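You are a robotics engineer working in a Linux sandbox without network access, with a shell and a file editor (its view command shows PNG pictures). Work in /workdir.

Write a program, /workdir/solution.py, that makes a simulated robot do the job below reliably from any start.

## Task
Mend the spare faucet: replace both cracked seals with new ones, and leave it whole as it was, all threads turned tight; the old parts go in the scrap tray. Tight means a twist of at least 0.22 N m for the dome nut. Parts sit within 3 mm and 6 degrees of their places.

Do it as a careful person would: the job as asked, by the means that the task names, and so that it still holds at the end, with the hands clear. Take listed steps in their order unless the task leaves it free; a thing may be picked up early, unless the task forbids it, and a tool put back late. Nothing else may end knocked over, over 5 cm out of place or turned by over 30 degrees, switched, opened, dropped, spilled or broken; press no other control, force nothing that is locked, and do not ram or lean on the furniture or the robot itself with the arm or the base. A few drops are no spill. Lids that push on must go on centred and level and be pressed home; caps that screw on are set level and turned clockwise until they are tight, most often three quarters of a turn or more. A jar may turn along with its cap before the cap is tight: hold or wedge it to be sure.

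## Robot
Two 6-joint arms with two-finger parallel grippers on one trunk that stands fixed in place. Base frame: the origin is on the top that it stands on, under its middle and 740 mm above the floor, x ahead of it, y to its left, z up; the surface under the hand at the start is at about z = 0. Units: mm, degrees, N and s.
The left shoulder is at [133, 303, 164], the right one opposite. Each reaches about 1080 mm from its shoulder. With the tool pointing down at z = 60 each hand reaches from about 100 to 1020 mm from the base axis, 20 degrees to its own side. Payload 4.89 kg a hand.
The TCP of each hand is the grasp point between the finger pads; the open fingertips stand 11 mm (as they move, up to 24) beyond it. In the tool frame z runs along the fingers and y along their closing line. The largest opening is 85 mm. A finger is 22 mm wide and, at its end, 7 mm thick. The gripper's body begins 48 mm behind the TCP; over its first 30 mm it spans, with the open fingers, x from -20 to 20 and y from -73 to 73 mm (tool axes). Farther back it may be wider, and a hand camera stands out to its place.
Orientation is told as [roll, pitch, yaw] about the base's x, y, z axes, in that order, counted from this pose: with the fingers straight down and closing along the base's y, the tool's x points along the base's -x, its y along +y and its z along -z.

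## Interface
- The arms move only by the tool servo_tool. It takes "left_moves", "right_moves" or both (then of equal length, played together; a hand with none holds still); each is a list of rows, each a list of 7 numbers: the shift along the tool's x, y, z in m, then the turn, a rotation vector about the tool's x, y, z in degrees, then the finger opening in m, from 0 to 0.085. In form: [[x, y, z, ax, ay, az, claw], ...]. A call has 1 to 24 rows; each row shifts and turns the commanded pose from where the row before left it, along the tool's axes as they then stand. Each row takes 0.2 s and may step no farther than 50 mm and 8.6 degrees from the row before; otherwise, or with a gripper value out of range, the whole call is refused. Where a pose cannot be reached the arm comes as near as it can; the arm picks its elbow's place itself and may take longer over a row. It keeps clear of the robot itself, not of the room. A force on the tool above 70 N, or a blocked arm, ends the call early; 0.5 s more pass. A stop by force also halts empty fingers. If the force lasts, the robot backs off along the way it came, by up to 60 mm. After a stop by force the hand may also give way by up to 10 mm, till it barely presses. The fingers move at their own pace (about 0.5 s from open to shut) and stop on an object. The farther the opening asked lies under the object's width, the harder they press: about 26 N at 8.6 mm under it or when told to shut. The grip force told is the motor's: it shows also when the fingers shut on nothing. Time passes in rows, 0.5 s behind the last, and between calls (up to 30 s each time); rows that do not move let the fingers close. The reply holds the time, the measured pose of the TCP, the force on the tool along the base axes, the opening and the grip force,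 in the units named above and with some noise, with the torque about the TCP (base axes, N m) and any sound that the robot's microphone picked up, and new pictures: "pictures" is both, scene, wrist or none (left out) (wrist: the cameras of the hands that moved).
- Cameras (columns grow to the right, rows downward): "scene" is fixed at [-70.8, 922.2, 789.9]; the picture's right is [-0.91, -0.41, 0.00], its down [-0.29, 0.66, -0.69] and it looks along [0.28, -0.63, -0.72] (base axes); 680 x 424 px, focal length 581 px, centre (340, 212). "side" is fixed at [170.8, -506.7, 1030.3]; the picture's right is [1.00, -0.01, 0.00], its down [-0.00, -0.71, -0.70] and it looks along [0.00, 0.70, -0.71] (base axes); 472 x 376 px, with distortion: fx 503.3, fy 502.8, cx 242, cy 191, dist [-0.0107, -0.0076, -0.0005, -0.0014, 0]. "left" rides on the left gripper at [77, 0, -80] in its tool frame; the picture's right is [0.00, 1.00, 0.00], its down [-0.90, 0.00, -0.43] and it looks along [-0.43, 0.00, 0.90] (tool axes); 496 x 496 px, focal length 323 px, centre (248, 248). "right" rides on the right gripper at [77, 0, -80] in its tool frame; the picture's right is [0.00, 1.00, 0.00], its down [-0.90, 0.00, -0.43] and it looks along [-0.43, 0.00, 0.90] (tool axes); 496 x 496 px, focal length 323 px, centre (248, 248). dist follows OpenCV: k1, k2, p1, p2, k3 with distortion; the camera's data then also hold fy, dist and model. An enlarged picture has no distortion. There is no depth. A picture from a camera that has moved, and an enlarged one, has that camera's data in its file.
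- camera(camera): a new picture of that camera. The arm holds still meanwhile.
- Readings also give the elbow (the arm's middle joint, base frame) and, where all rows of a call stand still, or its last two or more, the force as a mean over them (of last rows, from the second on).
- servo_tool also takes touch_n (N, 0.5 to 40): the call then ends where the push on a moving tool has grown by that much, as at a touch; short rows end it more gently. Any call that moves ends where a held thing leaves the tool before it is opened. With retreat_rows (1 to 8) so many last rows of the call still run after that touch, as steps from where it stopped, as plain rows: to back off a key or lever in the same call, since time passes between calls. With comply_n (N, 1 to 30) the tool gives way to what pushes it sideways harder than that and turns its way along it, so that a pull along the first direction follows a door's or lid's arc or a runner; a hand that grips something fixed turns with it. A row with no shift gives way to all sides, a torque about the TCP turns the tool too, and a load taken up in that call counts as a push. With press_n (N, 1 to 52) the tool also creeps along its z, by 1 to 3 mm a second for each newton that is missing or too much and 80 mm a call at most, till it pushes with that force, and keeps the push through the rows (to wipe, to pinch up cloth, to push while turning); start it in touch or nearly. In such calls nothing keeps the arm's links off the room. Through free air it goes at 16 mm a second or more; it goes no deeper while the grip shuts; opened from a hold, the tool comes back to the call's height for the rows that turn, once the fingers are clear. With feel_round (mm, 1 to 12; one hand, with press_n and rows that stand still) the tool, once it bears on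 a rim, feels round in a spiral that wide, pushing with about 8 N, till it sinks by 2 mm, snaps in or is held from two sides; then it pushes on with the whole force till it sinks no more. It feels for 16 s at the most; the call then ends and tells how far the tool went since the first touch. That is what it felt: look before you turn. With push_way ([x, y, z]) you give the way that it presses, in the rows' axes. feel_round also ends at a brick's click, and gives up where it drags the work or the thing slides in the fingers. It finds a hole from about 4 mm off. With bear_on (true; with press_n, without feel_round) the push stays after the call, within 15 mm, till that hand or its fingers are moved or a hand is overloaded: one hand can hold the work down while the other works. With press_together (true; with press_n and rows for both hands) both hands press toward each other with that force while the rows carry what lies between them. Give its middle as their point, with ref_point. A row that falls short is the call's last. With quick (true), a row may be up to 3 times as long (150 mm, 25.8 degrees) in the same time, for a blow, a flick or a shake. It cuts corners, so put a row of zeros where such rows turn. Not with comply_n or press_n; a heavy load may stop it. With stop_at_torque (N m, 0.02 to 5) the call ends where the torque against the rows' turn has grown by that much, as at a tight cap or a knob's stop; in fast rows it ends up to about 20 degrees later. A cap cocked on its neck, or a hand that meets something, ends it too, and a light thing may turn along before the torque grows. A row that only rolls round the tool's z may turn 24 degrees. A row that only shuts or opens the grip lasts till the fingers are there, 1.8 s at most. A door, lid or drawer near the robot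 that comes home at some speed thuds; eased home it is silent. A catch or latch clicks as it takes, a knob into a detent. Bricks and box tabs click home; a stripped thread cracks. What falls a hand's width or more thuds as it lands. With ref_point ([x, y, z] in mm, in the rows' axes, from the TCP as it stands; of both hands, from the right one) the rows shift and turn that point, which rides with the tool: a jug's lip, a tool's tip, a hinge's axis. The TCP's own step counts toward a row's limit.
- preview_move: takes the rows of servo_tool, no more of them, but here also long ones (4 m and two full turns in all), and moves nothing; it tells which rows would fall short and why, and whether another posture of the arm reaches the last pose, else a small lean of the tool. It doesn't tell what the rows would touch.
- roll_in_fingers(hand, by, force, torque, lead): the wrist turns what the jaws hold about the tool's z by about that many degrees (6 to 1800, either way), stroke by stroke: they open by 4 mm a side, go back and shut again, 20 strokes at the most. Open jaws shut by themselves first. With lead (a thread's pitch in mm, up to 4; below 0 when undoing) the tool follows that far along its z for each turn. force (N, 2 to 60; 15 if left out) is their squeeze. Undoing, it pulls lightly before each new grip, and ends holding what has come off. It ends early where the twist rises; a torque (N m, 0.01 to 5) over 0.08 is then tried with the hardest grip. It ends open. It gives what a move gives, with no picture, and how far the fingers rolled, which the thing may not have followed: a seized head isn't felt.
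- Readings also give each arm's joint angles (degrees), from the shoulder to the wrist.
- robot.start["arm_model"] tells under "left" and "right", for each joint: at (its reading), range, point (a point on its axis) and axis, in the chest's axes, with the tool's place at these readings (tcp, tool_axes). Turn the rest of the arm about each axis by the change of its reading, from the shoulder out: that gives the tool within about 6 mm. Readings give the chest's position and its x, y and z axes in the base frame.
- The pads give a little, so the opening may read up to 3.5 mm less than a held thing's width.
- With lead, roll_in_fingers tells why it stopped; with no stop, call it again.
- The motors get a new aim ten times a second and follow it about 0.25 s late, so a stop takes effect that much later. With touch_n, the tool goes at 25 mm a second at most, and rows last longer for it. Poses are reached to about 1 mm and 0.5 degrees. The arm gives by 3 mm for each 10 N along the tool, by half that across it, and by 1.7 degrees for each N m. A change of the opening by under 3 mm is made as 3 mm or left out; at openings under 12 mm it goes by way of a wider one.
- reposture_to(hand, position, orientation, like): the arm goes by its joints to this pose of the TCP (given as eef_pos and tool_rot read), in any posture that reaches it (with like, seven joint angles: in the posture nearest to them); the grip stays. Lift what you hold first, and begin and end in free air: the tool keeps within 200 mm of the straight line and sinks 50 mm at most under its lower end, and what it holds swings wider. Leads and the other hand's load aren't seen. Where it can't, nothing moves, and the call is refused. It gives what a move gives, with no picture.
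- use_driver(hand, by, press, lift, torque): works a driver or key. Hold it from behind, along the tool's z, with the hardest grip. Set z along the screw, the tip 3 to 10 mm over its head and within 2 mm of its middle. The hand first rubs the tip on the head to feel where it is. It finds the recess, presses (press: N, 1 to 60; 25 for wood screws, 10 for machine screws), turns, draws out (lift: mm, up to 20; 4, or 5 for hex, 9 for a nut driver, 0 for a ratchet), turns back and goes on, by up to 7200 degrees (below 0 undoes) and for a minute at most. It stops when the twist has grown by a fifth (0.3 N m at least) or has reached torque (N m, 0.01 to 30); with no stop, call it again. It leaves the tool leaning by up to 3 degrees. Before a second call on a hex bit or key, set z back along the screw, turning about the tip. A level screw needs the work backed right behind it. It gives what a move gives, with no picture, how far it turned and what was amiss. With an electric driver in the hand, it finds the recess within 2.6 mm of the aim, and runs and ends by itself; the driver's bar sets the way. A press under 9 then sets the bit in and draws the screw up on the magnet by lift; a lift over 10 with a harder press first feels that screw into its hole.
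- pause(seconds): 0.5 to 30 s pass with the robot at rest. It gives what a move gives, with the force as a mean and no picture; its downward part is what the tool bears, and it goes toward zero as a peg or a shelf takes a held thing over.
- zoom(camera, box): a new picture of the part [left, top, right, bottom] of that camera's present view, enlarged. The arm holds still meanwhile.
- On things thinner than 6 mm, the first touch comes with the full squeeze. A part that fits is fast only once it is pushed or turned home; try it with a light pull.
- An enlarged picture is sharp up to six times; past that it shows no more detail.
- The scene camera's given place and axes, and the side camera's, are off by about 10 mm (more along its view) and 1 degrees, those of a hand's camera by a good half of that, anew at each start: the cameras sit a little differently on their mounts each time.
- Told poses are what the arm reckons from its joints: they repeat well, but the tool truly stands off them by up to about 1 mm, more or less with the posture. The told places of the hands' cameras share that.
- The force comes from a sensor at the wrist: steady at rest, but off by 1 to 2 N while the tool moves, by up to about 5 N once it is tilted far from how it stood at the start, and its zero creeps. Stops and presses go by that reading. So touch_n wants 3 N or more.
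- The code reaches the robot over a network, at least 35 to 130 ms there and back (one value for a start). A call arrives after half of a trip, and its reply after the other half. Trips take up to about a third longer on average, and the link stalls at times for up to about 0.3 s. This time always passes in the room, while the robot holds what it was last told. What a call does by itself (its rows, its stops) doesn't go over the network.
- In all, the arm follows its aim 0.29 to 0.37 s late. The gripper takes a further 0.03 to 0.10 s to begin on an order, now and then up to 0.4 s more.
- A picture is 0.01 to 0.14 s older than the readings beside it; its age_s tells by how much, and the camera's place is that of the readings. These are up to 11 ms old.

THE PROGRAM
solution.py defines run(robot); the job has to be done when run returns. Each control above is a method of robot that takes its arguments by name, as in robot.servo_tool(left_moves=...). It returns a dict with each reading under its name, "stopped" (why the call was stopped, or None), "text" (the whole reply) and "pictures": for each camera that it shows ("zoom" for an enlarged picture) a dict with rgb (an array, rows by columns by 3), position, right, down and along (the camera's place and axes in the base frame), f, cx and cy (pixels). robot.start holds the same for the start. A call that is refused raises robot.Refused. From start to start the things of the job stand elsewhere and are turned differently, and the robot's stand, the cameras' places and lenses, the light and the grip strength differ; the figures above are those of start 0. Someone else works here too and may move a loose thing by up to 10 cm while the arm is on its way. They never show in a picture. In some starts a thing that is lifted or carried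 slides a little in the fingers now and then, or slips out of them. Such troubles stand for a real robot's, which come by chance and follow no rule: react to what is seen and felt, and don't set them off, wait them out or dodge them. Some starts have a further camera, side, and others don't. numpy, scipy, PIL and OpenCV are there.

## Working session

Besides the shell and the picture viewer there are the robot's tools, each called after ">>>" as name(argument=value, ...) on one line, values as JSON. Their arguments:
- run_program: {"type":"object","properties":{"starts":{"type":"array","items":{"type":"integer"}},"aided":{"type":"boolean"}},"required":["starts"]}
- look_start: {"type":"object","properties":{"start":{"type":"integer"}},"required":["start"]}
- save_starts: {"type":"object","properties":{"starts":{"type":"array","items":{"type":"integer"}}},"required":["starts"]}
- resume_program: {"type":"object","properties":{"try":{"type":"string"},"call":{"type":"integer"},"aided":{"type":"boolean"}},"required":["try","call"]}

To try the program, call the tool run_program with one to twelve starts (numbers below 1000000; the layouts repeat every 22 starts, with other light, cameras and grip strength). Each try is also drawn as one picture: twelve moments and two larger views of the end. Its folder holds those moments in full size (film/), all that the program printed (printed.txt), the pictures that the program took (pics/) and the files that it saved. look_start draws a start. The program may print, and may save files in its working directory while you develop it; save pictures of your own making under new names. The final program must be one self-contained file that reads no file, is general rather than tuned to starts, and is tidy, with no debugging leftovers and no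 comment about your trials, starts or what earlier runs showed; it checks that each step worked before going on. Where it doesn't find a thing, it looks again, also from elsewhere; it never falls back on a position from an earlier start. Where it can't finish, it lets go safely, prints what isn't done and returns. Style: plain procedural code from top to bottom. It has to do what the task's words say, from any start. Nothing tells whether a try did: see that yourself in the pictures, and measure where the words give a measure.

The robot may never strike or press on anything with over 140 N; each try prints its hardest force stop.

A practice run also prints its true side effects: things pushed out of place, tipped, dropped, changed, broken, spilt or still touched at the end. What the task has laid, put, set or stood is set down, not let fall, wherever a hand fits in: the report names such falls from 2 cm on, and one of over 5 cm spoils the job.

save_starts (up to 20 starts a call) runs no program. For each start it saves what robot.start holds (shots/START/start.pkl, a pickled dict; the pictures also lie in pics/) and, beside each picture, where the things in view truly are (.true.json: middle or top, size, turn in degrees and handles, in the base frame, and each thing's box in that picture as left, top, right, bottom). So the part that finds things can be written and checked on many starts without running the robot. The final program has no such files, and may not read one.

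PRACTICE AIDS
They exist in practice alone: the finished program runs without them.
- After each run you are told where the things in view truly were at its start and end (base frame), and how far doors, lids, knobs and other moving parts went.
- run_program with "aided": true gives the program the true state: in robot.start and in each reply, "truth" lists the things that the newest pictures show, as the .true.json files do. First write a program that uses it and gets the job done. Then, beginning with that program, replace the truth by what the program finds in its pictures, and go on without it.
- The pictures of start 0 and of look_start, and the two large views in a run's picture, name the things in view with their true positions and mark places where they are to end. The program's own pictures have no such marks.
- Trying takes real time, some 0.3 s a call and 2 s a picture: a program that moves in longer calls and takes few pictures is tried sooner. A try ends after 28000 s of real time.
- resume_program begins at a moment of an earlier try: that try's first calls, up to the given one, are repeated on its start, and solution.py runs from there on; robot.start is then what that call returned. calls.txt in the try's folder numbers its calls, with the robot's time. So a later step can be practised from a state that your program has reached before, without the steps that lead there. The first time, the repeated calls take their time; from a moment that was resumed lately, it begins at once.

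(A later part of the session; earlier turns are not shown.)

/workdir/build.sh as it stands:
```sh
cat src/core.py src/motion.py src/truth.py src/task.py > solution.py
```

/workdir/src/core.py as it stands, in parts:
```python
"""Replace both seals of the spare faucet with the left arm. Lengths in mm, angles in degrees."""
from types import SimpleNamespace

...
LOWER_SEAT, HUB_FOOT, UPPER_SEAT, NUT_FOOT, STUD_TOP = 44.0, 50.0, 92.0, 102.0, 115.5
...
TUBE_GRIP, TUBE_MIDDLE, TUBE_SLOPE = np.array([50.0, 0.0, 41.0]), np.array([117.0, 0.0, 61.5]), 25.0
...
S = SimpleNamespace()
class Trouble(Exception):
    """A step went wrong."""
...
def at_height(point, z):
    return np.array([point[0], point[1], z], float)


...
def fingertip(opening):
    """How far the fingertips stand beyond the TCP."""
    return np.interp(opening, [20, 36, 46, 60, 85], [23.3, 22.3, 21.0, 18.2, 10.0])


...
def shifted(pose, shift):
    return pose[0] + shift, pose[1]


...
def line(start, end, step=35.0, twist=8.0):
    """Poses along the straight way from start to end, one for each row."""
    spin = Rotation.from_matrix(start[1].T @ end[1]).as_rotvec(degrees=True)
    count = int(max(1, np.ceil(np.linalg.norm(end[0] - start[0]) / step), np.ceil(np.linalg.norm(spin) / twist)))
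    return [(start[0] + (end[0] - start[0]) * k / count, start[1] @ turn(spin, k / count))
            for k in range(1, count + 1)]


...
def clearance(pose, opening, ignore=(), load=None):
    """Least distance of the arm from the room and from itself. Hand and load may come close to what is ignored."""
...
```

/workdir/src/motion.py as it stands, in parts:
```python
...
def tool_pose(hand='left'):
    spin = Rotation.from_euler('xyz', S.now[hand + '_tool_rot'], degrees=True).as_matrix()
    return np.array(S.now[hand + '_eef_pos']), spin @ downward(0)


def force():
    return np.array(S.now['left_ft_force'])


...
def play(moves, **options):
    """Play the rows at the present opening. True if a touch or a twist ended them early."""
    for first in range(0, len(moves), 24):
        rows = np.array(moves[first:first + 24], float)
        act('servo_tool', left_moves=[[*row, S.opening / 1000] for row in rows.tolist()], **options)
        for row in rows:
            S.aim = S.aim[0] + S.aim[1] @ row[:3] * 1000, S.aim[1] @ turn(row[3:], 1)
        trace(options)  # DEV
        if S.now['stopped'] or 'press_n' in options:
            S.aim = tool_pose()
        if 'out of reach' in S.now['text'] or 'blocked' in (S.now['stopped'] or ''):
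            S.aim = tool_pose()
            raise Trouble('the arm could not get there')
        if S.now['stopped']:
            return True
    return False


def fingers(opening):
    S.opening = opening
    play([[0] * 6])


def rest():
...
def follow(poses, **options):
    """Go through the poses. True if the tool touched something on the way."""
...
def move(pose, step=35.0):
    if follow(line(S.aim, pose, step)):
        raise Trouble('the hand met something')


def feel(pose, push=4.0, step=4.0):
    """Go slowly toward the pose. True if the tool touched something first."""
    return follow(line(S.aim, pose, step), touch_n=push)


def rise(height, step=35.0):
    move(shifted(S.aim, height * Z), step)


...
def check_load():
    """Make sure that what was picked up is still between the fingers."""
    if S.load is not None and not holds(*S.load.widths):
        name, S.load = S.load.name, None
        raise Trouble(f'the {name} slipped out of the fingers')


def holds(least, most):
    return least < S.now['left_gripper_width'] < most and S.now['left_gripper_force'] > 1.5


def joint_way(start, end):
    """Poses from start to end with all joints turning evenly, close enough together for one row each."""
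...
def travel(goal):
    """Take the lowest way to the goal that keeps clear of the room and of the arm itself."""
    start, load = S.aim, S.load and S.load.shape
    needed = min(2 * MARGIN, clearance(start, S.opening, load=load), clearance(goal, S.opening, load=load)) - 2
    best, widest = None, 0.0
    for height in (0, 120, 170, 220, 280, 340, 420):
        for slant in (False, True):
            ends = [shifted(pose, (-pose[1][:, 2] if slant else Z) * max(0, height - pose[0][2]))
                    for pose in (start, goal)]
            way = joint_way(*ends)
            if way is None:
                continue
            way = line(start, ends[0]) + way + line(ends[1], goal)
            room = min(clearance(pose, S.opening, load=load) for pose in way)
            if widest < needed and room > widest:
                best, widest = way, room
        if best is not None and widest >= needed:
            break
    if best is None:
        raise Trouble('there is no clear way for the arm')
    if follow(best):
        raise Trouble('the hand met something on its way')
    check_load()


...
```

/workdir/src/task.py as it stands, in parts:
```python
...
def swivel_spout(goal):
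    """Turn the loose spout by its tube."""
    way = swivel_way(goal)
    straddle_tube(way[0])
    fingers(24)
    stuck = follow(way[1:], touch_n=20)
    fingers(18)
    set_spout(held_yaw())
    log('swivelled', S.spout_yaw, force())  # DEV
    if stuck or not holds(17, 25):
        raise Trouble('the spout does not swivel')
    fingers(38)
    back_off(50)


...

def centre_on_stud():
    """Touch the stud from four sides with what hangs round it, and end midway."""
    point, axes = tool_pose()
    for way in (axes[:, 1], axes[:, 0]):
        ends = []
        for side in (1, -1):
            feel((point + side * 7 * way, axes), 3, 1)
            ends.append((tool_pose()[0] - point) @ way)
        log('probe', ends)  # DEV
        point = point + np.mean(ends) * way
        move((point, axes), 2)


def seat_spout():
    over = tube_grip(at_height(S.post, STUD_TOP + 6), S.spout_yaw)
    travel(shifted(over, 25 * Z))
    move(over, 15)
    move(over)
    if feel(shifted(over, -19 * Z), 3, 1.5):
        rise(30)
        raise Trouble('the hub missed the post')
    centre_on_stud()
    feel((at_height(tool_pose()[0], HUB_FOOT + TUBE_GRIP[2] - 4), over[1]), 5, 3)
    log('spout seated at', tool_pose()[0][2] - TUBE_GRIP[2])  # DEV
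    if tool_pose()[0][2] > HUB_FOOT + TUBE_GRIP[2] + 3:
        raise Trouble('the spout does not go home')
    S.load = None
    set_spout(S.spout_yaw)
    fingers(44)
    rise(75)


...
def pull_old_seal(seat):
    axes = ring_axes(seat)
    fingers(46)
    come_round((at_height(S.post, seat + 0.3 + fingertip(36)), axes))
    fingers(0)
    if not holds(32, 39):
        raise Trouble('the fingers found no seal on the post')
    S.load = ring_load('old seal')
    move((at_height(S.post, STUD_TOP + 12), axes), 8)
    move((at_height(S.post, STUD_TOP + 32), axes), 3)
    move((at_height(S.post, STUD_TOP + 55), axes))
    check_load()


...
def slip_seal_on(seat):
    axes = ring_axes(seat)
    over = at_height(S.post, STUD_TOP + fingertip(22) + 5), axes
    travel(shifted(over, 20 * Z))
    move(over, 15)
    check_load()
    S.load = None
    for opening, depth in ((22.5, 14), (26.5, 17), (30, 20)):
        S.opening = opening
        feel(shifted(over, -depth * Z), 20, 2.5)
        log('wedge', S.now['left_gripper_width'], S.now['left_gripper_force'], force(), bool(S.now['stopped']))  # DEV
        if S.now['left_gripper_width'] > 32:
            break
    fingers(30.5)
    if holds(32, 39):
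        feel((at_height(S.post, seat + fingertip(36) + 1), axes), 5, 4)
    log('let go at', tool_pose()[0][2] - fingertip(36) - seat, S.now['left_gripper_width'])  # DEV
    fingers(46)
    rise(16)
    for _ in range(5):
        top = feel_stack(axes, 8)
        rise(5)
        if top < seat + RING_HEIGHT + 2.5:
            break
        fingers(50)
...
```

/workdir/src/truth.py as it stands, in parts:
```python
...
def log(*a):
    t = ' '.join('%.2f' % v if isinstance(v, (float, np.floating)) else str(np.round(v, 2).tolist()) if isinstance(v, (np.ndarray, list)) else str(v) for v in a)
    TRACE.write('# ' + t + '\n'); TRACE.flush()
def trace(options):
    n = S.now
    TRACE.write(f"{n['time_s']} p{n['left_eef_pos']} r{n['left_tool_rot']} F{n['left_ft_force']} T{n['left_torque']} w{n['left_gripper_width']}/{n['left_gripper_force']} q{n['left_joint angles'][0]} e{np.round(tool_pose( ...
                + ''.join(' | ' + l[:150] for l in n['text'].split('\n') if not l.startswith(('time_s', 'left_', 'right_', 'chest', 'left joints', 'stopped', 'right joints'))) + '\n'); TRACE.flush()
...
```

```bash
cd /workdir && python - <<'E'
import re
p='src/motion.py'; s=open(p).read()
s=s.replace("""    best, widest = None, 0.0
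    for height in (0, 120, 170, 220, 280, 340, 420):
        for slant in (False, True):
            ends = [shifted(pose, (-pose[1][:, 2] if slant else Z) * max(0, height - pose[0][2]))
                    for pose in (start, goal)]
            way = joint_way(*ends)
            if way is None:
                continue
            way = line(start, ends[0]) + way + line(ends[1], goal)
            room = min(clearance(pose, S.opening, load=load) for pose in way)
            if widest < needed and room > widest:
                best, widest = way, room
        if best is not None and widest >= needed:
            break
""","""    best, widest = None, min(needed, 0) - 0.1
    for height, slant in product((0, 120, 170, 220, 280, 340, 420), (False, True)):
        ends = [shifted(pose, (-pose[1][:, 2] if slant else Z) * max(0, height - pose[0][2])) for pose in (start, goal)]
        way = joint_way(*ends)
        if way is None:
            continue
        way = line(start, ends[0]) + way + line(ends[1], goal)
        room = min(clearance(pose, S.opening, load=load) for pose in way)
        if room > widest:
            best, widest = way, room
        if widest >= needed:
            break
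""")
open(p,'w').write(s)
p='src/core.py'; s=open(p).read()
s=s.replace("from types import","from itertools import product\nfrom types import")
open(p,'w').write(s)
p='src/task.py'; s=open(p).read()
s=s.replace("""    fingers(24)
    stuck = follow""","""    fingers(24)
    del S.room['spout']
    stuck = follow""")
s=s.replace("""    travel(shifted(over, 20 * Z))
    move(over, 15)
    check_load()
    S.load = None
    for opening""","""    travel(shifted(over, 35 * Z))
    move(over, 18)
    check_load()
    S.load = None
    for opening""")
open(p,'w').write(s)
E
sh build.sh
```

```text
(no output)
```

>>> run_program(starts=[2,4,5,13], aided=true)

```text
start 2: the program ran to its end; ended at 693 s after 402 calls; force stops 0; side effects: none; picture: runs/047_start2/film.png
truly, at the start (base frame, mm): seal middle [391.0, 203.0, 5.0], turned -143.0 degrees; swivel spout middle [226.0, 455.0, 89.0], turned -114.0 degrees; seal middle [360.0, 386.0, 5.0], turned -31.0 degrees; dome nut middle [255.0, 520.0, 115.0], turned -90.0 degrees; cracked seal middle [255.0, 520.0, 97.0], turned -90.0 degrees; fix scrap top [147.0, 213.0, 4.0], turned -99.0 degrees; leaflet middle [571.0, 267.0, 133.0], turned -83.0 degrees; spares block middle [250.0, 45.0, 10.0], turned -90.0 degrees
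truly, at the end (base frame, mm): seal middle [256.0, 520.0, 97.0], turned 154.0 degrees; swivel spout middle [227.0, 454.0, 89.0], turned -113.0 degrees; seal middle [255.0, 519.0, 49.0], turned -58.0 degrees; dome nut middle [255.0, 520.0, 115.0], turned -47.0 degrees; cracked seal middle [166.0, 238.0, 9.0], turned 17.0 degrees; cracked seal middle [162.0, 187.0, 9.0], turned -15.0 degrees; fix scrap top [154.0, 212.0, 4.0], turned -97.0 degrees; scrap tray middle [154.0, 212.0, 11.0], turned -97.0 degrees; leaflet middle [571.0, 267.0, 133.0], turned -83.0 degrees; seedling pot middle [313.0, -335.0, 24.0], turned -90.0 degrees; seedling pot middle [313.0, -255.0, 24.0], turned -90.0 degrees; pot deck middle [435.0, -325.0, 13.0], turned -90.0 degrees; spares block middle [250.0, 45.0, 10.0], turned -90.0 degrees; seedling pot middle [240.0, -375.0, 24.0], turned -90.0 degrees; seedling pot middle [240.0, -295.0, 24.0], turned -90.0 degrees; leaflet middle [629.0, -500.0, 133.0], turned -90.0 degrees

start 4: the program ran to its end; ended at 391 s after 231 calls; force stops 0; side effects: fix swivel is still touched; picture: runs/047_start4/film.png
truly, at the start (base frame, mm): seal middle [106.0, 59.0, 5.0], turned -153.0 degrees; swivel spout middle [226.0, 455.0, 89.0], turned -114.0 degrees; seal middle [147.0, 155.0, 5.0], turned -96.0 degrees; dome nut middle [255.0, 520.0, 115.0], turned -90.0 degrees; cracked seal middle [255.0, 520.0, 97.0], turned -90.0 degrees; fix scrap top [219.0, 295.0, 4.0], turned 76.0 degrees; leaflet middle [463.0, 327.0, 133.0], turned -72.0 degrees; spares block middle [250.0, 45.0, 10.0], turned -90.0 degrees; scrap tray middle [219.0, 295.0, 11.0], turned 76.0 degrees; vent cap middle [315.0, -175.0, 8.0], turned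 -90.0 degrees; seedling pot middle [240.0, -215.0, 24.0], turned -90.0 degrees; seedling pot middle [313.0, -255.0, 24.0], turned -90.0 degrees
truly, at the end (base frame, mm): seal middle [106.0, 59.0, 5.0], turned -153.0 degrees; swivel spout middle [297.0, 463.0, 113.0], turned -54.0 degrees; seal middle [255.0, 520.0, 49.0], turned -91.0 degrees; dome nut middle [417.0, 684.0, 14.0], turned 36.0 degrees; cracked seal middle [221.0, 267.0, 9.0], turned -43.0 degrees; fix scrap top [219.0, 295.0, 4.0], turned 76.0 degrees; scrap tray middle [219.0, 295.0, 11.0], turned 76.0 degrees; leaflet middle [463.0, 327.0, 133.0], turned -72.0 degrees; seedling pot middle [313.0, -335.0, 24.0], turned -90.0 degrees; seedling pot middle [313.0, -255.0, 24.0], turned -90.0 degrees; pot deck middle [435.0, -325.0, 13.0], turned -90.0 degrees; seedling pot middle [240.0, -375.0, 24.0], turned -90.0 degrees; seedling pot middle [240.0, -295.0, 24.0], turned -90.0 degrees; leaflet middle [630.0, -500.0, 133.0], turned -90.0 degrees
FAILED seat_spout the spout does not go home 391.2 [283.1 482.3 115.8]

start 5: the program ran to its end; ended at 685 s after 429 calls; force stops 0; side effects: none; picture: runs/047_start5/film.png
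truly, at the start (base frame, mm): seal middle [99.0, 157.0, 5.0], turned -112.0 degrees; swivel spout middle [226.0, 455.0, 89.0], turned -114.0 degrees; seal middle [58.0, 274.0, 5.0], turned -44.0 degrees; dome nut middle [255.0, 520.0, 115.0], turned -90.0 degrees; cracked seal middle [255.0, 520.0, 97.0], turned -90.0 degrees; fix scrap top [301.0, 252.0, 4.0], turned -132.0 degrees; leaflet middle [504.0, 267.0, 133.0], turned -93.0 degrees; scrap tray middle [301.0, 252.0, 11.0], turned -132.0 degrees; spares block middle [250.0, 45.0, 10.0], turned -90.0 degrees
truly, at the end (base frame, mm): seal middle [256.0, 520.0, 97.0], turned -147.0 degrees; swivel spout middle [228.0, 454.0, 89.0], turned -112.0 degrees; seal middle [255.0, 519.0, 49.0], turned -33.0 degrees; dome nut middle [255.0, 520.0, 115.0], turned 42.0 degrees; cracked seal middle [294.0, 228.0, 9.0], turned -75.0 degrees; cracked seal middle [326.0, 263.0, 9.0], turned -16.0 degrees; fix scrap top [301.0, 252.0, 4.0], turned -132.0 degrees; scrap tray middle [301.0, 252.0, 11.0], turned -132.0 degrees; leaflet middle [504.0, 267.0, 133.0], turned -93.0 degrees; seedling pot middle [313.0, -335.0, 24.0], turned -90.0 degrees; seedling pot middle [313.0, -255.0, 24.0], turned -90.0 degrees; pot deck middle [435.0, -325.0, 13.0], turned -90.0 degrees; spares block middle [250.0, 45.0, 10.0], turned -90.0 degrees; seedling pot middle [240.0, -375.0, 24.0], turned -90.0 degrees; seedling pot middle [240.0, -295.0, 24.0], turned -90.0 degrees; leaflet middle [629.0, -500.0, 133.0], turned -90.0 degrees

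start 13: the program ran to its end; ended at 175 s after 122 calls; force stops 1, the hardest at 70 N; side effects: fix worn1 is still touched; picture: runs/047_start13/film.png
truly, at the start (base frame, mm): seal middle [170.0, 367.0, 5.0], turned 100.0 degrees; swivel spout middle [226.0, 555.0, 89.0], turned -114.0 degrees; seal middle [235.0, 278.0, 5.0], turned 71.0 degrees; dome nut middle [255.0, 620.0, 115.0], turned -90.0 degrees; cracked seal middle [255.0, 620.0, 97.0], turned -90.0 degrees; fix scrap top [302.0, 415.0, 4.0], turned 36.0 degrees; vent cap middle [315.0, -75.0, 8.0], turned -90.0 degrees; leaflet middle [516.0, 275.0, 133.0], turned -91.0 degrees; spares block middle [250.0, 145.0, 10.0], turned -90.0 degrees; seedling pot middle [313.0, -155.0, 24.0], turned -90.0 degrees; seedling pot middle [240.0, -115.0, 24.0], turned -90.0 degrees; seedling pot middle [240.0, -195.0, 24.0], turned -90.0 degrees; seedling pot middle [313.0, -235.0, 24.0], turned -90.0 degrees; pot deck middle [435.0, -225.0, 13.0], turned -90.0 degrees
truly, at the end (base frame, mm): seal middle [170.0, 367.0, 5.0], turned 100.0 degrees; swivel spout middle [262.0, 549.0, 87.0], turned -85.0 degrees; seal middle [235.0, 278.0, 5.0], turned 71.0 degrees; dome nut middle [418.0, 663.0, 14.0], turned 27.0 degrees; cracked seal middle [255.0, 620.0, 120.0], turned -61.0 degrees; fix scrap top [302.0, 415.0, 4.0], turned 36.0 degrees; scrap tray middle [302.0, 415.0, 11.0], turned 36.0 degrees; leaflet middle [630.0, -400.0, 133.0], turned -90.0 degrees; leaflet middle [516.0, 275.0, 133.0], turned -91.0 degrees; seedling pot middle [313.0, -235.0, 24.0], turned -90.0 degrees; propagator trough middle [270.0, -440.0, 30.0], turned -90.0 degrees; seedling pot middle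 [240.0, -275.0, 24.0], turned -90.0 degrees
FAILED <lambda> the hand met something 174.9 [255.3 620.5 141.3]
```

```bash
cd /workdir && tail -6 runs/047_start13/trace.txt | cut -c1-260; echo; tail -26 runs/047_start4/trace.txt | cut -c1-200; grep '^#' runs/047_start2/trace.txt | tail -62 | cut -c1-150
```

```text
167.3 p[255.0, 620.3, 161.0] r[-0.1, -0.1, -165.1] F[0.0, -0.1, 1.0] T[0.02, -0.02, 0.02] w46.0/0.0 q-74.2 e[0.2, 0.5, 0.5]   | head pan, tilt: [50.4, 61.5]
170.1 p[254.9, 620.3, 114.6] r[-0.2, -0.1, -165.1] F[-0.4, 0.2, 0.8] T[-0.04, -0.08, 0.02] w46.0/0.2 q-74.3 e[0.1, 0.5, 0.0] {'touch_n': 8}  | head pan, tilt: [50.4, 61.5]
171.7 p[255.0, 620.2, 115.7] r[-0.4, 0.0, -165.1] F[-0.3, -1.7, 3.2] T[0.11, -0.04, 0.01] w34.8/31.7 q-74.2 e[0.2, 0.4, 1.1]   | head pan, tilt: [50.4, 61.5]
172.7 p[254.9, 620.0, 128.2] r[-0.3, 0.0, -165.1] F[0.0, -1.2, 0.1] T[0.18, -0.01, 0.0] w34.8/31.4 q-74.2 e[0.1, 0.2, 0.7]   | head pan, tilt: [50.4, 61.5]
174.9 p[255.3, 620.5, 141.3] r[-0.1, -0.2, -165.2] F[0.2, -2.5, 4.5] T[-0.01, 0.01, 0.01] w17.2/27.6 q-74.1 e[0.5, 0.7, -6.2]  stopped in row 7 (left hand): the force on the tool passed its limit a | head pan, tilt: [50.4, 61.5] | stops so far: 1, the hardest 
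# FAILED the hand met something

353.1 p[254.4, 519.9, 83.1] r[-1.9, 0.7, -45.1] F[0.4, 0.1, -1.0] T[-0.02, 0.07, -0.01] w28.0/0.0 q-63.2 e[-0.2, -0.4, -0.1]  
354.4 p[254.4, 519.9, 160.4] r[-1.7, 0.6, -44.7] F[0.2, -0.7, -0.9] T[0.08, 0.03, -0.02] w28.0/0.0 q-63.5 e[-0.4, -0.0, -0.1]  
# == fetch_spout 354.40
355.6 p[254.4, 519.9, 160.4] r[-1.7, 0.6, -44.7] F[0.2, -0.4, -1.1] T[0.05, 0.02, -0.01] w44.0/0.2 q-63.5 e[-0.4, -0.0, -0.1]  
356.5 p[254.4, 519.9, 160.4] r[-1.7, 0.6, -44.7] F[0.1, -0.5, -1.1] T[0.05, 0.01, -0.02] w44.0/0.0 q-63.5 e[-0.4, -0.0, -0.1]  
360.2 p[485.9, 824.2, 104.8] r[0.1, 12.8, 0.3] F[0.2, 0.2, -0.2] T[-0.01, 0.03, -0.02] w44.0/0.2 q-52.5 e[-1.9, 1.1, 0.9]  
361.4 p[485.7, 824.1, 70.2] r[0.1, 12.8, 0.3] F[0.6, 0.3, 0.5] T[-0.06, 0.07, 0.02] w44.0/0.0 q-52.5 e[-2.1, 1.0, 1.3]  
363.7 p[485.8, 824.5, 35.3] r[0.2, 12.7, 0.3] F[0.4, 0.9, -0.3] T[-0.13, 0.08, 0.05] w44.0/0.0 q-52.5 e[-2.0, 1.4, 1.4] {'touch_n': 5} 
364.8 p[485.8, 824.5, 35.3] r[0.2, 12.7, 0.3] F[0.2, 0.8, 0.5] T[-0.12, 0.02, 0.07] w20.8/30.8 q-52.5 e[-2.0, 1.4, 1.4]  
366.6 p[485.9, 823.9, 84.3] r[0.2, 12.8, 0.3] F[0.4, 0.7, -2.8] T[-0.09, 0.13, -0.01] w20.8/31.1 q-52.4 e[-1.9, 0.8, 0.4]  
# == seat_spout 366.60
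371.6 p[283.3, 479.0, 186.6] r[0.2, 0.1, -53.6] F[0.3, -0.3, -3.0] T[0.1, 0.06, 0.03] w20.8/30.5 q-50.2 e[-1.1, -0.6, -0.9]  
372.8 p[283.2, 479.2, 162.2] r[0.1, 0.1, -53.6] F[0.0, -0.1, -2.4] T[0.06, 0.03, 0.01] w20.8/30.4 q-50.2 e[-1.2, -0.4, -0.3]  
373.7 p[283.2, 479.3, 162.3] r[0.1, 0.1, -53.6] F[0.0, 0.1, -2.4] T[0.04, 0.04, 0.01] w20.8/31.1 q-50.2 e[-1.2, -0.3, -0.2]  
377.0 p[283.3, 479.3, 142.0] r[0.1, 0.1, -53.6] F[0.7, 0.1, -2.2] T[0.02, 0.13, 0.0] w20.8/30.2 q-50.2 e[-1.1, -0.3, -1.5] {'touch_n': 3} 
379.2 p[286.0, 482.7, 140.7] r[0.1, 0.1, -53.5] F[-0.4, -0.5, -3.3] T[0.07, 0.11, 0.03] w20.8/30.9 q-50.2 e[-2.9, -0.8, -1.3] {'touch_n': 3} stopped in row 7 (left hand): the force on the tool changed
381.4 p[283.0, 479.0, 142.0] r[0.1, 0.2, -53.6] F[0.2, 0.7, -2.8] T[0.08, 0.13, -0.01] w20.8/30.7 q-50.1 e[5.3, 3.9, 0.0] {'touch_n': 3} stopped in row 8 (left hand): the force on the tool changed by 
# probe [4.19, -0.42]
382.5 p[285.2, 479.8, 141.7] r[0.1, 0.1, -53.6] F[0.1, 0.3, -2.5] T[-0.01, 0.04, -0.03] w20.8/30.9 q-49.9 e[0.4, -0.6, -0.3]  
384.9 p[281.7, 484.8, 141.8] r[0.1, 0.1, -53.6] F[0.7, -1.2, -3.6] T[0.11, 0.1, 0.01] w20.8/30.8 q-51.7 e[1.0, -1.3, -0.2] {'touch_n': 3} stopped in row 7 (left hand): the force on the tool changed by
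387.2 p[285.1, 480.0, 142.2] r[0.3, -0.2, -53.6] F[-0.1, 0.5, -3.1] T[0.07, 0.1, 0.0] w20.8/30.8 q-50.4 e[-3.9, 5.2, 0.2] {'touch_n': 3} stopped in row 9 (left hand): the force on the tool changed by 
# probe [5.38, -0.5]
388.4 p[283.3, 482.2, 141.7] r[0.1, 0.3, -53.6] F[0.6, -0.1, -3.2] T[0.06, 0.13, 0.0] w20.8/30.6 q-50.5 e[-0.1, -0.2, -0.3]  
391.2 p[283.1, 482.3, 115.8] r[-0.1, 0.4, -53.3] F[0.3, -0.6, -2.6] T[0.05, 0.01, -0.01] w20.8/30.8 q-50.5 e[-0.2, 0.1, 28.8] {'touch_n': 5} stopped in row 11 (left hand): the force on the tool change
# spout seated at 74.80
# FAILED the spout does not go home
# == <lambda> 238.60
# == scrap_ring 256.30
# tray lean 12.00
# == lift_spout 269.70
# == park_spout 287.20
# spout spot [385.14, 744.78, 0.0] 30
# == <lambda> 299.30
# == scrap_ring 317.30
# tray lean 12.00
# == fetch_new_seal 332.70
# pick [360.0, 386.0, 0.0] lean 0.00
# table at -1.38
# == <lambda> 345.50
# wedge 35.30 28.10 [-0.7, -0.1, 0.4] False
# let go at 2.10 36.30
# stack 55.50
# == fetch_spout 365.20
# == seat_spout 377.90
# probe [3.05, -2.91]
# probe [2.21, -3.89]
# spout seated at 48.90
# == fetch_new_seal 406.00
# pick [391.0, 203.0, 0.0] lean 0.00
# table at -1.28
# == <lambda> 419.50
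# wedge 35.60 28.30 [-1.4, 0.6, 0.9] False
# let go at 3.40 36.00
# stack 103.40
# == fetch_nut 438.90
# == screw_nut_on 448.70
# nut met the stud at [-0.34, -0.22, 5.82]
# stroke [0.16, 0.28, 5.32] [-0.03, -0.19, 0.05] [-1.2, 0.1, 3.6] False
# stroke [0.06, 0.08, 3.82] [-0.08, 0.0, 0.03] [1.7, 6.0, 1.6] False
# stroke [0.26, 0.08, 2.52] [-0.1, -0.17, 0.04] [-0.5, 5.0, 2.7] False
# stroke [0.36, 0.28, 1.02] [-0.03, -0.25, 0.03] [-1.2, 4.9, 1.2] False
# stroke [0.36, 0.88, -0.48] [-0.01, -0.36, 0.03] [3.4, 6.1, 2.3] False
# stroke [0.66, 1.28, -1.38] [0.11, -0.14, 0.05] [6.2, 11.2, 1.4] False
# stroke [0.76, 2.78, -1.98] [0.0, -0.32, 0.06] [9.8, 24.2, 2.2] False
# stroke [0.46, 0.58, -3.08] [0.19, -0.3, 0.05] [12.7, 24.9, 1.6] False
# stroke [0.26, -0.22, -3.28] [0.17, -0.32, 0.13] [13.1, 24.1, 1.1] False
# stroke [-2.24, 0.68, -3.08] [-0.27, -0.21, -0.25] [10.1, -0.8, 0.8] True
# == <lambda> 551.40
# swivel -41.82 -112.45 (-16, -24, 0) 12.08
# swivelled -111.71 [1.0, -0.3, -0.4]
# == tighten_nut 572.00
# post [255.11, 519.51, 0.0]
# tighten False 0.00 -16.00 [12.9, 9.4, 0.0]
#   then -16.00 [-0.06, -0.15, -0.09]
# post [255.08, 519.45, 0.0]
# tighten True 35.40 -42.00 [-0.4, 2.5, 0.1]
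#   then -46.00 [-0.03, -0.07, -0.22]
# post [255.11, 519.52, 0.0]
# tighten True 40.90 -46.00 [-1.3, 0.8, 0.2]
#   then -47.00 [0.26, -0.15, -0.08]
# post [255.1, 519.5, 0.0]
# tighten True 38.64 -48.00 [-1.6, 0.8, 0.5]
#   then -48.00 [0.12, 0.06, -0.09]
# == feel_spout 672.40
# swivel -111.71 -111.71 (-32, -32, 0) 18.12
# felt -112.08
# spout ([227.0, 454.0, 89.0], -113.0, 0)
# end -113.00
```

```bash
cd /workdir && awk '/== screw_nut_on/{f=1} /== tighten_nut/{f=0} f' runs/047_start2/trace.txt | cut -c1-150 | tail -52
```

```text
491.1 p[254.0, 518.9, 124.6] r[0.0, 0.1, 19.7] F[-1.4, 0.6, 0.2] T[-0.06, -0.16, 0.0] w39.7/28.2 q-64.8 e[-1.1, -0.7, -0.7]  
493.4 p[255.5, 520.5, 123.8] r[0.0, 0.2, -99.8] F[3.4, 6.1, 2.3] T[-0.01, -0.36, 0.03] w39.7/27.4 q-64.6 e[0.4, 0.9, -1.5] {'press_n': 4, 'stop_at_tor
# stroke [0.36, 0.88, -0.48] [-0.01, -0.36, 0.03] [3.4, 6.1, 2.3] False
495.1 p[255.5, 520.5, 123.8] r[0.0, 0.2, -100.0] F[-1.0, 0.7, 0.0] T[-0.11, -0.15, -0.01] w53.9/0.0 q-64.6 e[0.0, 0.0, 0.0]  
497.3 p[253.9, 518.6, 121.7] r[0.0, 0.3, 19.9] F[-0.8, 0.6, -0.3] T[-0.07, -0.12, 0.01] w53.9/0.1 q-64.7 e[-1.6, -1.9, -2.1]  
498.3 p[254.6, 517.8, 122.7] r[0.0, 0.3, 19.8] F[-1.0, 0.2, 0.2] T[-0.04, -0.13, -0.01] w53.9/0.1 q-64.4 e[-0.5, -1.8, -1.6]  
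500.2 p[253.9, 518.9, 123.6] r[0.0, 0.1, 19.8] F[-0.7, 4.3, 1.5] T[0.11, -0.14, -0.03] w39.7/28.0 q-64.9 e[-1.2, -0.7, -0.7]  
502.5 p[255.8, 520.9, 122.9] r[0.0, -0.1, -100.1] F[6.2, 11.2, 1.4] T[0.11, -0.14, 0.05] w39.7/27.5 q-64.8 e[0.7, 1.3, -1.4] {'press_n': 4, 'stop_at_t
# stroke [0.66, 1.28, -1.38] [0.11, -0.14, 0.05] [6.2, 11.2, 1.4] False
504.5 p[255.8, 520.9, 122.9] r[0.0, -0.1, -100.2] F[-1.1, 0.0, -0.4] T[-0.01, -0.16, 0.0] w53.9/0.0 q-64.8 e[0.0, 0.0, 0.0]  
506.8 p[254.0, 517.9, 120.6] r[-0.3, 0.1, 20.0] F[-1.0, 0.1, 0.3] T[-0.02, -0.14, 0.01] w53.9/0.0 q-64.9 e[-1.8, -3.0, -2.3]  
507.8 p[253.3, 515.9, 121.9] r[-0.3, 0.2, 19.8] F[-1.1, -0.1, 0.6] T[0.01, -0.17, -0.01] w53.9/0.1 q-64.8 e[-1.8, -3.7, -2.4]  
509.8 p[252.4, 518.4, 123.0] r[0.0, 0.2, 20.0] F[-6.3, 5.6, 2.7] T[-0.12, -0.22, 0.06] w39.1/27.1 q-65.2 e[-2.7, -1.2, -1.3]  
512.1 p[255.9, 522.4, 122.3] r[0.2, 0.6, -99.8] F[9.8, 24.2, 2.2] T[0.0, -0.32, 0.06] w39.1/27.7 q-64.9 e[0.8, 2.8, -2.0] {'press_n': 4, 'stop_at_torq
# stroke [0.76, 2.78, -1.98] [0.0, -0.32, 0.06] [9.8, 24.2, 2.2] False
514.2 p[256.0, 522.4, 122.2] r[0.1, 0.6, -99.8] F[-1.4, 0.9, 0.1] T[-0.14, -0.21, 0.0] w53.9/0.2 q-64.9 e[0.1, 0.0, -0.1]  
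516.4 p[253.2, 516.3, 118.6] r[-0.2, 0.3, 19.5] F[-0.7, 1.2, 0.3] T[-0.16, -0.09, 0.0] w53.9/0.2 q-64.7 e[-2.7, -6.1, -3.7]  
517.4 p[252.8, 513.8, 120.6] r[-0.7, 0.7, 19.5] F[-0.8, 1.1, -0.6] T[-0.17, -0.11, -0.01] w53.9/0.1 q-64.7 e[-2.3, -5.8, -3.7]  
518.6 p[251.4, 517.9, 122.0] r[-0.1, 0.6, 19.7] F[-3.7, 18.3, 0.7] T[-0.21, -0.16, 0.11] w39.7/27.4 q-65.2 e[-3.7, -1.7, -2.3]  
521.8 p[255.6, 520.2, 121.2] r[0.0, 0.2, -100.0] F[12.7, 24.9, 1.6] T[0.19, -0.3, 0.05] w39.1/28.2 q-64.7 e[0.5, 0.6, -3.1] {'press_n': 4, 'stop_at_to
# stroke [0.46, 0.58, -3.08] [0.19, -0.3, 0.05] [12.7, 24.9, 1.6] False
523.9 p[255.6, 520.1, 121.1] r[0.0, 0.2, -100.0] F[-1.6, 0.9, 0.1] T[-0.13, -0.23, 0.0] w53.9/0.1 q-64.7 e[0.0, -0.1, -0.1]  
526.1 p[252.4, 513.3, 117.4] r[-0.6, 0.6, 19.6] F[-1.1, 0.5, 0.5] T[-0.07, -0.17, 0.01] w53.9/0.1 q-64.7 e[-3.2, -6.9, -3.8]  
527.1 p[252.5, 513.5, 120.5] r[-0.6, 0.6, 19.5] F[-1.2, 0.8, 0.5] T[-0.12, -0.17, 0.0] w53.9/0.0 q-64.7 e[-2.6, -6.1, -3.8]  
528.6 p[250.4, 517.5, 121.8] r[0.0, 0.8, 19.8] F[-7.3, 18.9, 1.7] T[-0.2, 0.06, 0.05] w39.1/27.7 q-65.0 e[-4.7, -2.1, -2.5]  
530.8 p[255.4, 519.4, 121.0] r[0.0, -0.1, -99.9] F[13.1, 24.1, 1.1] T[0.17, -0.32, 0.13] w39.7/28.0 q-64.7 e[0.3, -0.2, -3.3] {'press_n': 4, 'stop_at_
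# stroke [0.26, -0.22, -3.28] [0.17, -0.32, 0.13] [13.1, 24.1, 1.1] False
532.5 p[255.4, 519.4, 121.0] r[0.0, -0.2, -100.0] F[-2.0, 0.5, -0.2] T[-0.08, -0.28, 0.0] w53.9/0.1 q-64.7 e[0.0, 0.0, 0.0]  
534.7 p[252.0, 512.8, 117.6] r[-0.7, 0.8, 19.6] F[-0.9, 1.2, 0.7] T[-0.17, -0.13, 0.0] w53.9/0.0 q-64.6 e[-3.4, -6.6, -3.4]  
535.7 p[252.2, 512.9, 120.6] r[-0.7, 0.8, 19.5] F[-0.8, 0.4, 0.1] T[-0.07, -0.11, -0.01] w53.9/0.0 q-64.6 e[-2.9, -6.7, -3.7]  
537.7 p[250.2, 517.5, 122.0] r[0.0, 0.6, 19.9] F[-4.9, 14.7, -0.1] T[0.18, 0.14, 0.06] w39.7/27.3 q-65.3 e[-4.9, -2.1, -2.3]  
539.2 p[252.9, 520.3, 121.2] r[0.1, 0.4, -22.6] F[10.1, -0.8, 0.8] T[-0.27, -0.21, -0.25] w39.7/26.3 q-65.0 e[-2.2, 0.7, -3.1] {'press_n': 4, 'stop_at
# stroke [-2.24, 0.68, -3.08] [-0.27, -0.21, -0.25] [10.1, -0.8, 0.8] True
541.3 p[252.9, 520.3, 121.1] r[0.0, 0.4, -20.7] F[-1.3, 0.8, 0.5] T[-0.12, -0.2, 0.0] w53.9/0.1 q-65.0 e[0.0, 0.0, -0.1]  
543.1 p[250.3, 520.8, 122.2] r[-0.6, 0.5, -97.7] F[-1.4, 0.9, -0.7] T[-0.14, -0.21, -0.02] w53.9/0.1 q-65.3 e[-2.6, 0.5, 1.0]  
544.2 p[252.6, 520.3, 124.9] r[-0.3, 0.1, -97.6] F[-1.2, 0.5, 0.1] T[-0.08, -0.19, 0.0] w53.9/0.1 q-65.1 e[-2.5, 0.7, 0.6]  
546.1 p[255.4, 520.1, 125.3] r[0.1, 0.2, -97.7] F[7.6, -1.8, 2.4] T[-0.24, -0.53, 0.08] w40.0/27.1 q-64.8 e[0.3, 0.5, 1.0]  
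547.9 p[254.6, 519.6, 125.9] r[0.0, 0.0, -18.3] F[4.9, -4.6, 1.4] T[0.03, -0.4, -0.05] w40.0/27.6 q-65.0 e[-0.5, -0.0, 1.3]  
550.2 p[254.6, 519.6, 125.9] r[0.0, 0.0, -18.2] F[-1.1, 0.2, 0.2] T[-0.05, -0.16, 0.0] w53.9/0.1 q-65.0 e[-0.5, -0.0, 1.3]  
551.4 p[253.1, 519.8, 170.9] r[0.3, 0.4, -17.7] F[-1.1, 0.5, -0.6] T[-0.07, -0.16, -0.01] w53.9/0.0 q-64.8 e[-2.0, 0.2, 0.4]  
# == <lambda> 551.40
# swivel -41.82 -112.45 (-16, -24, 0) 12.08
554.8 p[253.2, 519.9, 170.9] r[0.3, 0.4, -17.7] F[-0.9, 0.6, -0.6] T[-0.08, -0.14, -0.01] w38.1/0.0 q-64.8 e[-1.9, 0.3, 0.4]  
557.2 p[335.0, 474.4, 163.8] r[-16.2, -24.6, -39.5] F[-0.6, 1.2, 0.6] T[-0.16, -0.13, 0.06] w38.1/0.0 q-61.6 e[-0.2, 4.2, 0.0]  
558.2 p[336.5, 465.7, 147.8] r[-16.3, -24.7, -39.4] F[-0.3, 0.6, 0.7] T[-0.05, -0.11, 0.06] w38.1/0.1 q-60.4 e[-0.8, 4.1, -0.3]  
560.5 p[341.0, 450.4, 119.4] r[-16.3, -24.7, -39.4] F[-0.6, 1.0, 1.4] T[-0.06, -0.12, 0.08] w38.1/0.1 q-57.8 e[-0.1, 4.0, -0.8] {'touch_n': 5} 
561.7 p[341.0, 450.5, 119.4] r[-16.2, -24.7, -39.4] F[-0.8, 0.9, 1.4] T[-0.07, -0.13, 0.08] w23.9/0.0 q-57.8 e[-0.1, 4.1, -0.8]  
568.1 p[216.8, 413.6, 120.1] r[-24.5, -25.1, -110.1] F[0.2, -0.9, -0.6] T[0.04, -0.04, -0.09] w24.5/0.7 q-37.3 e[1.1, 0.1, 0.3] {'touch_n': 20} 
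569.5 p[217.1, 413.4, 119.6] r[-24.3, -25.2, -110.4] F[1.0, -0.3, -0.4] T[-0.06, -0.05, -0.19] w20.5/17.4 q-37.2 e[1.4, -0.1, -0.2]  
# swivelled -111.71 [1.0, -0.3, -0.4]
570.7 p[216.9, 413.3, 119.6] r[-24.6, -25.1, -110.0] F[-0.2, 0.3, -1.1] T[-0.09, 0.04, -0.02] w38.4/0.0 q-37.1 e[1.2, -0.2, -0.2]  
572.0 p[243.1, 423.7, 161.3] r[-24.6, -25.0, -110.0] F[-0.8, -0.5, -0.3] T[0.03, -0.1, -0.06] w38.4/0.1 q-35.6 e[1.2, 0.1, 0.1]  
```

```bash
cd /workdir && grep '^#' runs/047_start5/trace.txt | tail -62 | cut -c1-150
```

```text
# tray lean 0.00
# == lift_spout 269.00
# == park_spout 284.10
# spout spot [385.29, 744.83, 0.0] 30
# == <lambda> 295.30
# == scrap_ring 312.30
# tray lean 0.00
# == fetch_new_seal 323.30
# pick [58.0, 274.0, 0.0] lean 25.00
# table at -1.77
# pick [557.0, 697.0, 0.0] lean 0.00
# table at -1.07
# == <lambda> 365.30
# wedge 34.60 26.60 [-0.1, -0.3, -0.2] False
# let go at 51.60 34.60
# stack 55.60
# == fetch_spout 384.50
# == seat_spout 396.30
# probe [2.89, -1.78]
# probe [0.4, -5.92]
# spout seated at 49.60
# == fetch_new_seal 421.80
# pick [99.0, 157.0, 0.0] lean 0.00
# table at -0.98
# == <lambda> 435.20
# wedge 34.60 27.40 [-0.2, -0.4, -0.3] False
# let go at 1.60 35.30
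# stack 103.50
# == fetch_nut 455.60
# == screw_nut_on 464.90
# nut met the stud at [-0.09, 0.23, 5.72]
# stroke [-0.09, 0.13, 5.22] [-0.01, -0.05, 0.04] [-0.9, 4.0, 2.7] False
# stroke [-0.09, 0.73, 4.02] [0.01, -0.03, 0.04] [0.1, 6.8, 1.9] False
# stroke [0.21, 1.03, 2.92] [0.04, -0.27, 0.05] [-1.8, 10.1, 3.4] False
# stroke [0.11, 1.03, 1.72] [0.29, -0.05, 0.03] [0.4, 12.8, 1.9] False
# stroke [0.21, 1.13, -0.28] [0.22, -0.32, 0.03] [-1.7, 15.9, 4.2] False
# stroke [0.31, 1.63, -1.98] [0.21, 0.0, 0.03] [4.0, 23.6, 2.1] False
# stroke [0.11, 0.23, -1.98] [0.22, -0.08, 0.05] [3.3, 22.2, 2.6] False
# stroke [0.11, 0.13, -2.88] [0.14, -0.04, 0.05] [3.6, 24.5, 2.3] False
# stroke [-0.29, -1.27, -3.18] [0.25, 0.08, 0.07] [3.1, 19.7, 2.8] False
# stroke [0.21, 0.13, -3.08] [-0.02, -0.13, -0.41] [3.9, -3.9, 0.0] True
# == <lambda> 558.50
# swivel -41.82 -112.50 (0, -32, 180) 12.08
# swivelled -110.72 [0.3, 0.2, -1.1]
# == tighten_nut 580.80
# post [255.43, 520.11, 0.0]
# tighten False 0.00 59.00 [11.3, 0.2, -0.8]
#   then 59.00 [0.2, 0.04, -0.14]
# post [255.35, 519.88, 0.0]
# tighten True 41.84 44.00 [0.5, 0.1, -1.1]
#   then 43.00 [0.39, 0.08, 0.03]
# post [255.38, 519.97, 0.0]
# tighten True 43.34 43.00 [0.0, -0.2, -0.8]
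#   then 42.00 [0.33, 0.02, 0.04]
# post [255.34, 519.83, 0.0]
# tighten True 42.80 42.00 [0.3, -0.3, -1.1]
#   then 42.00 [-0.02, 0.02, -0.02]
# == feel_spout 666.20
# swivel -110.72 -110.72 (-32, -32, 0) 16.88
# felt -111.39
# spout ([228.0, 454.0, 89.0], -112.0, 0)
# end -112.00
```

```bash
cd /workdir && python - <<'E'
p='src/motion.py'; s=open(p).read()
old=s[s.index("        trace(options)  # DEV\n"):s.index("def fingers(")]
new='''        trace(options)  # DEV
        point, axes = tool_pose()
        if 'press_n' in options:
            S.aim = shifted(S.aim, (point - S.aim[0]) @ axes[:, 2] * axes[:, 2])
        astray = np.linalg.norm(point - S.aim[0]) > 1.2 or np.abs(axes - S.aim[1]).max() > 0.01
        if S.now['stopped'] or astray and rows[:, :6].any() and np.linalg.norm(force()) < 5:
            S.aim = point, axes
        if 'out of reach' in S.now['text'] or 'blocked' in (S.now['stopped'] or ''):
            S.aim = point, axes
            raise Trouble('the arm could not get there')
        if S.now['stopped']:
            return True
    return False


'''
s=s.replace(old,new)
open(p,'w').write(s)
p='src/task.py'; s=open(p).read()
s=s.replace("""    centre_on_stud()
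    feel((at_height(tool_pose()[0], HUB_FOOT + TUBE_GRIP[2] - 4), over[1]), 5, 3)
    log('spout seated at', tool_pose()[0][2] - TUBE_GRIP[2])  # DEV
    if tool_pose()[0][2] > HUB_FOOT + TUBE_GRIP[2] + 3:
        raise Trouble('the spout does not go home')
""","""    centre_on_stud()
    if not slide_home(HUB_FOOT + TUBE_GRIP[2]):
        raise Trouble('the spout does not go home')
""")
s=s.replace("""def seat_spout():""","""def slide_home(height):
    \"\"\"Take what hangs round the post down it till the tool is at this height. True if it got there.\"\"\"
    for push in (5, 6, 9, 12):
        feel((at_height(S.aim[0], height - 3), S.aim[1]), push, 3.5)
        log('slid to', tool_pose()[0][2] - height)  # DEV
        if tool_pose()[0][2] < height + 3.5:
            return True
        rise(3)
        centre_on_stud()
    return False


def seat_spout():""")
s=s.replace("""    if holds(32, 39):
        feel((at_height(S.post, seat + fingertip(36) + 1), axes), 5, 4)
""","""    if holds(32, 39):
        slide_home(seat + fingertip(36) + 2)
""")
s=s.replace("""        fingers(30.5)
        feel((at_height(S.post, seat + fingertip(36) + 1), axes), 5, 4)
""","""        fingers(30.5)
        slide_home(seat + fingertip(36) + 2)
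""")
s=s.replace("""    move((at_height(S.post, STUD_TOP + 32), axes), 3)
    move((at_height(S.post, STUD_TOP + 55), axes))
""","""    follow(line(S.aim, (at_height(S.post, STUD_TOP + 32), axes), 3))
    move((at_height(S.post, STUD_TOP + 55), axes))
""")
open(p,'w').write(s)
E
sh build.sh; grep -h -B1 -A1 'w1[0-9]\.[0-9]/2' runs/047_start{2,4,5}/trace.txt runs/046_start13/trace.txt | grep -A2 'w3[45]' | cut -c1-130 | head -30
```

```text
252.2 p[255.2, 519.3, 126.2] r[0.0, -0.1, -89.8] F[-0.2, 0.2, 0.1] T[-0.04, -0.02, 0.0] w35.3/26.7 q-64.6 e[0.1, -0.3, -1.3]  
255.3 p[255.3, 519.0, 147.6] r[0.1, 0.1, -89.8] F[-0.8, 0.4, -0.7] T[-0.05, -0.1, 0.02] w17.1/27.6 q-64.6 e[0.2, -0.6, 0.1]  
256.3 p[255.5, 519.0, 170.2] r[0.1, 0.1, -89.8] F[-1.3, 0.5, 0.0] T[-0.05, -0.16, -0.01] w17.1/27.9 q-64.6 e[0.4, -0.6, -0.3]  
--
314.1 p[257.2, 520.0, 128.4] r[-0.7, 1.8, 0.2] F[-0.9, 0.3, -0.6] T[-0.04, -0.11, -0.02] w35.3/27.8 q-62.5 e[2.1, 0.4, 0.9]  
316.3 p[257.3, 519.7, 148.6] r[-0.7, 1.8, 0.2] F[-1.2, 0.6, -0.7] T[-0.07, -0.14, -0.01] w17.1/27.7 q-62.4 e[2.2, 0.1, 1.1]  
317.3 p[257.4, 519.8, 171.5] r[-0.7, 1.8, 0.2] F[-0.8, 0.3, -0.3] T[-0.04, -0.1, -0.01] w17.1/27.8 q-62.4 e[2.3, 0.2, 1.0]  
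--
254.6 p[254.9, 518.7, 126.5] r[0.3, 0.1, -89.9] F[-0.3, -0.3, -0.5] T[0.04, -0.05, 0.0] w35.3/27.1 q-65.0 e[-0.4, -1.0, -1.0]  
256.8 p[254.9, 518.8, 147.3] r[0.3, 0.2, -89.9] F[-0.2, -0.3, -0.4] T[0.06, -0.04, 0.0] w17.2/26.6 q-64.9 e[-0.4, -0.9, -0.2]  
257.7 p[254.8, 518.6, 169.9] r[0.3, 0.1, -89.9] F[-0.1, -0.1, -0.7] T[0.03, -0.03, 0.0] w17.2/26.4 q-64.9 e[-0.5, -1.1, -0.6]  
--
309.3 p[258.0, 519.5, 128.7] r[-0.8, 2.1, 0.2] F[0.0, -0.2, -0.5] T[0.03, -0.02, 0.01] w34.6/26.9 q-61.9 e[2.7, -0.2, 1.2]  
311.4 p[257.7, 519.9, 149.2] r[-0.6, 2.0, 0.2] F[-0.2, -0.1, -0.5] T[0.01, -0.05, 0.01] w17.2/26.4 q-62.0 e[2.4, 0.2, 1.7]  
312.3 p[257.8, 519.6, 171.8] r[-0.7, 2.1, 0.2] F[-0.5, -0.6, -0.4] T[0.1, -0.08, 0.0] w17.2/26.9 q-62.0 e[2.5, -0.1, 1.3]  
```

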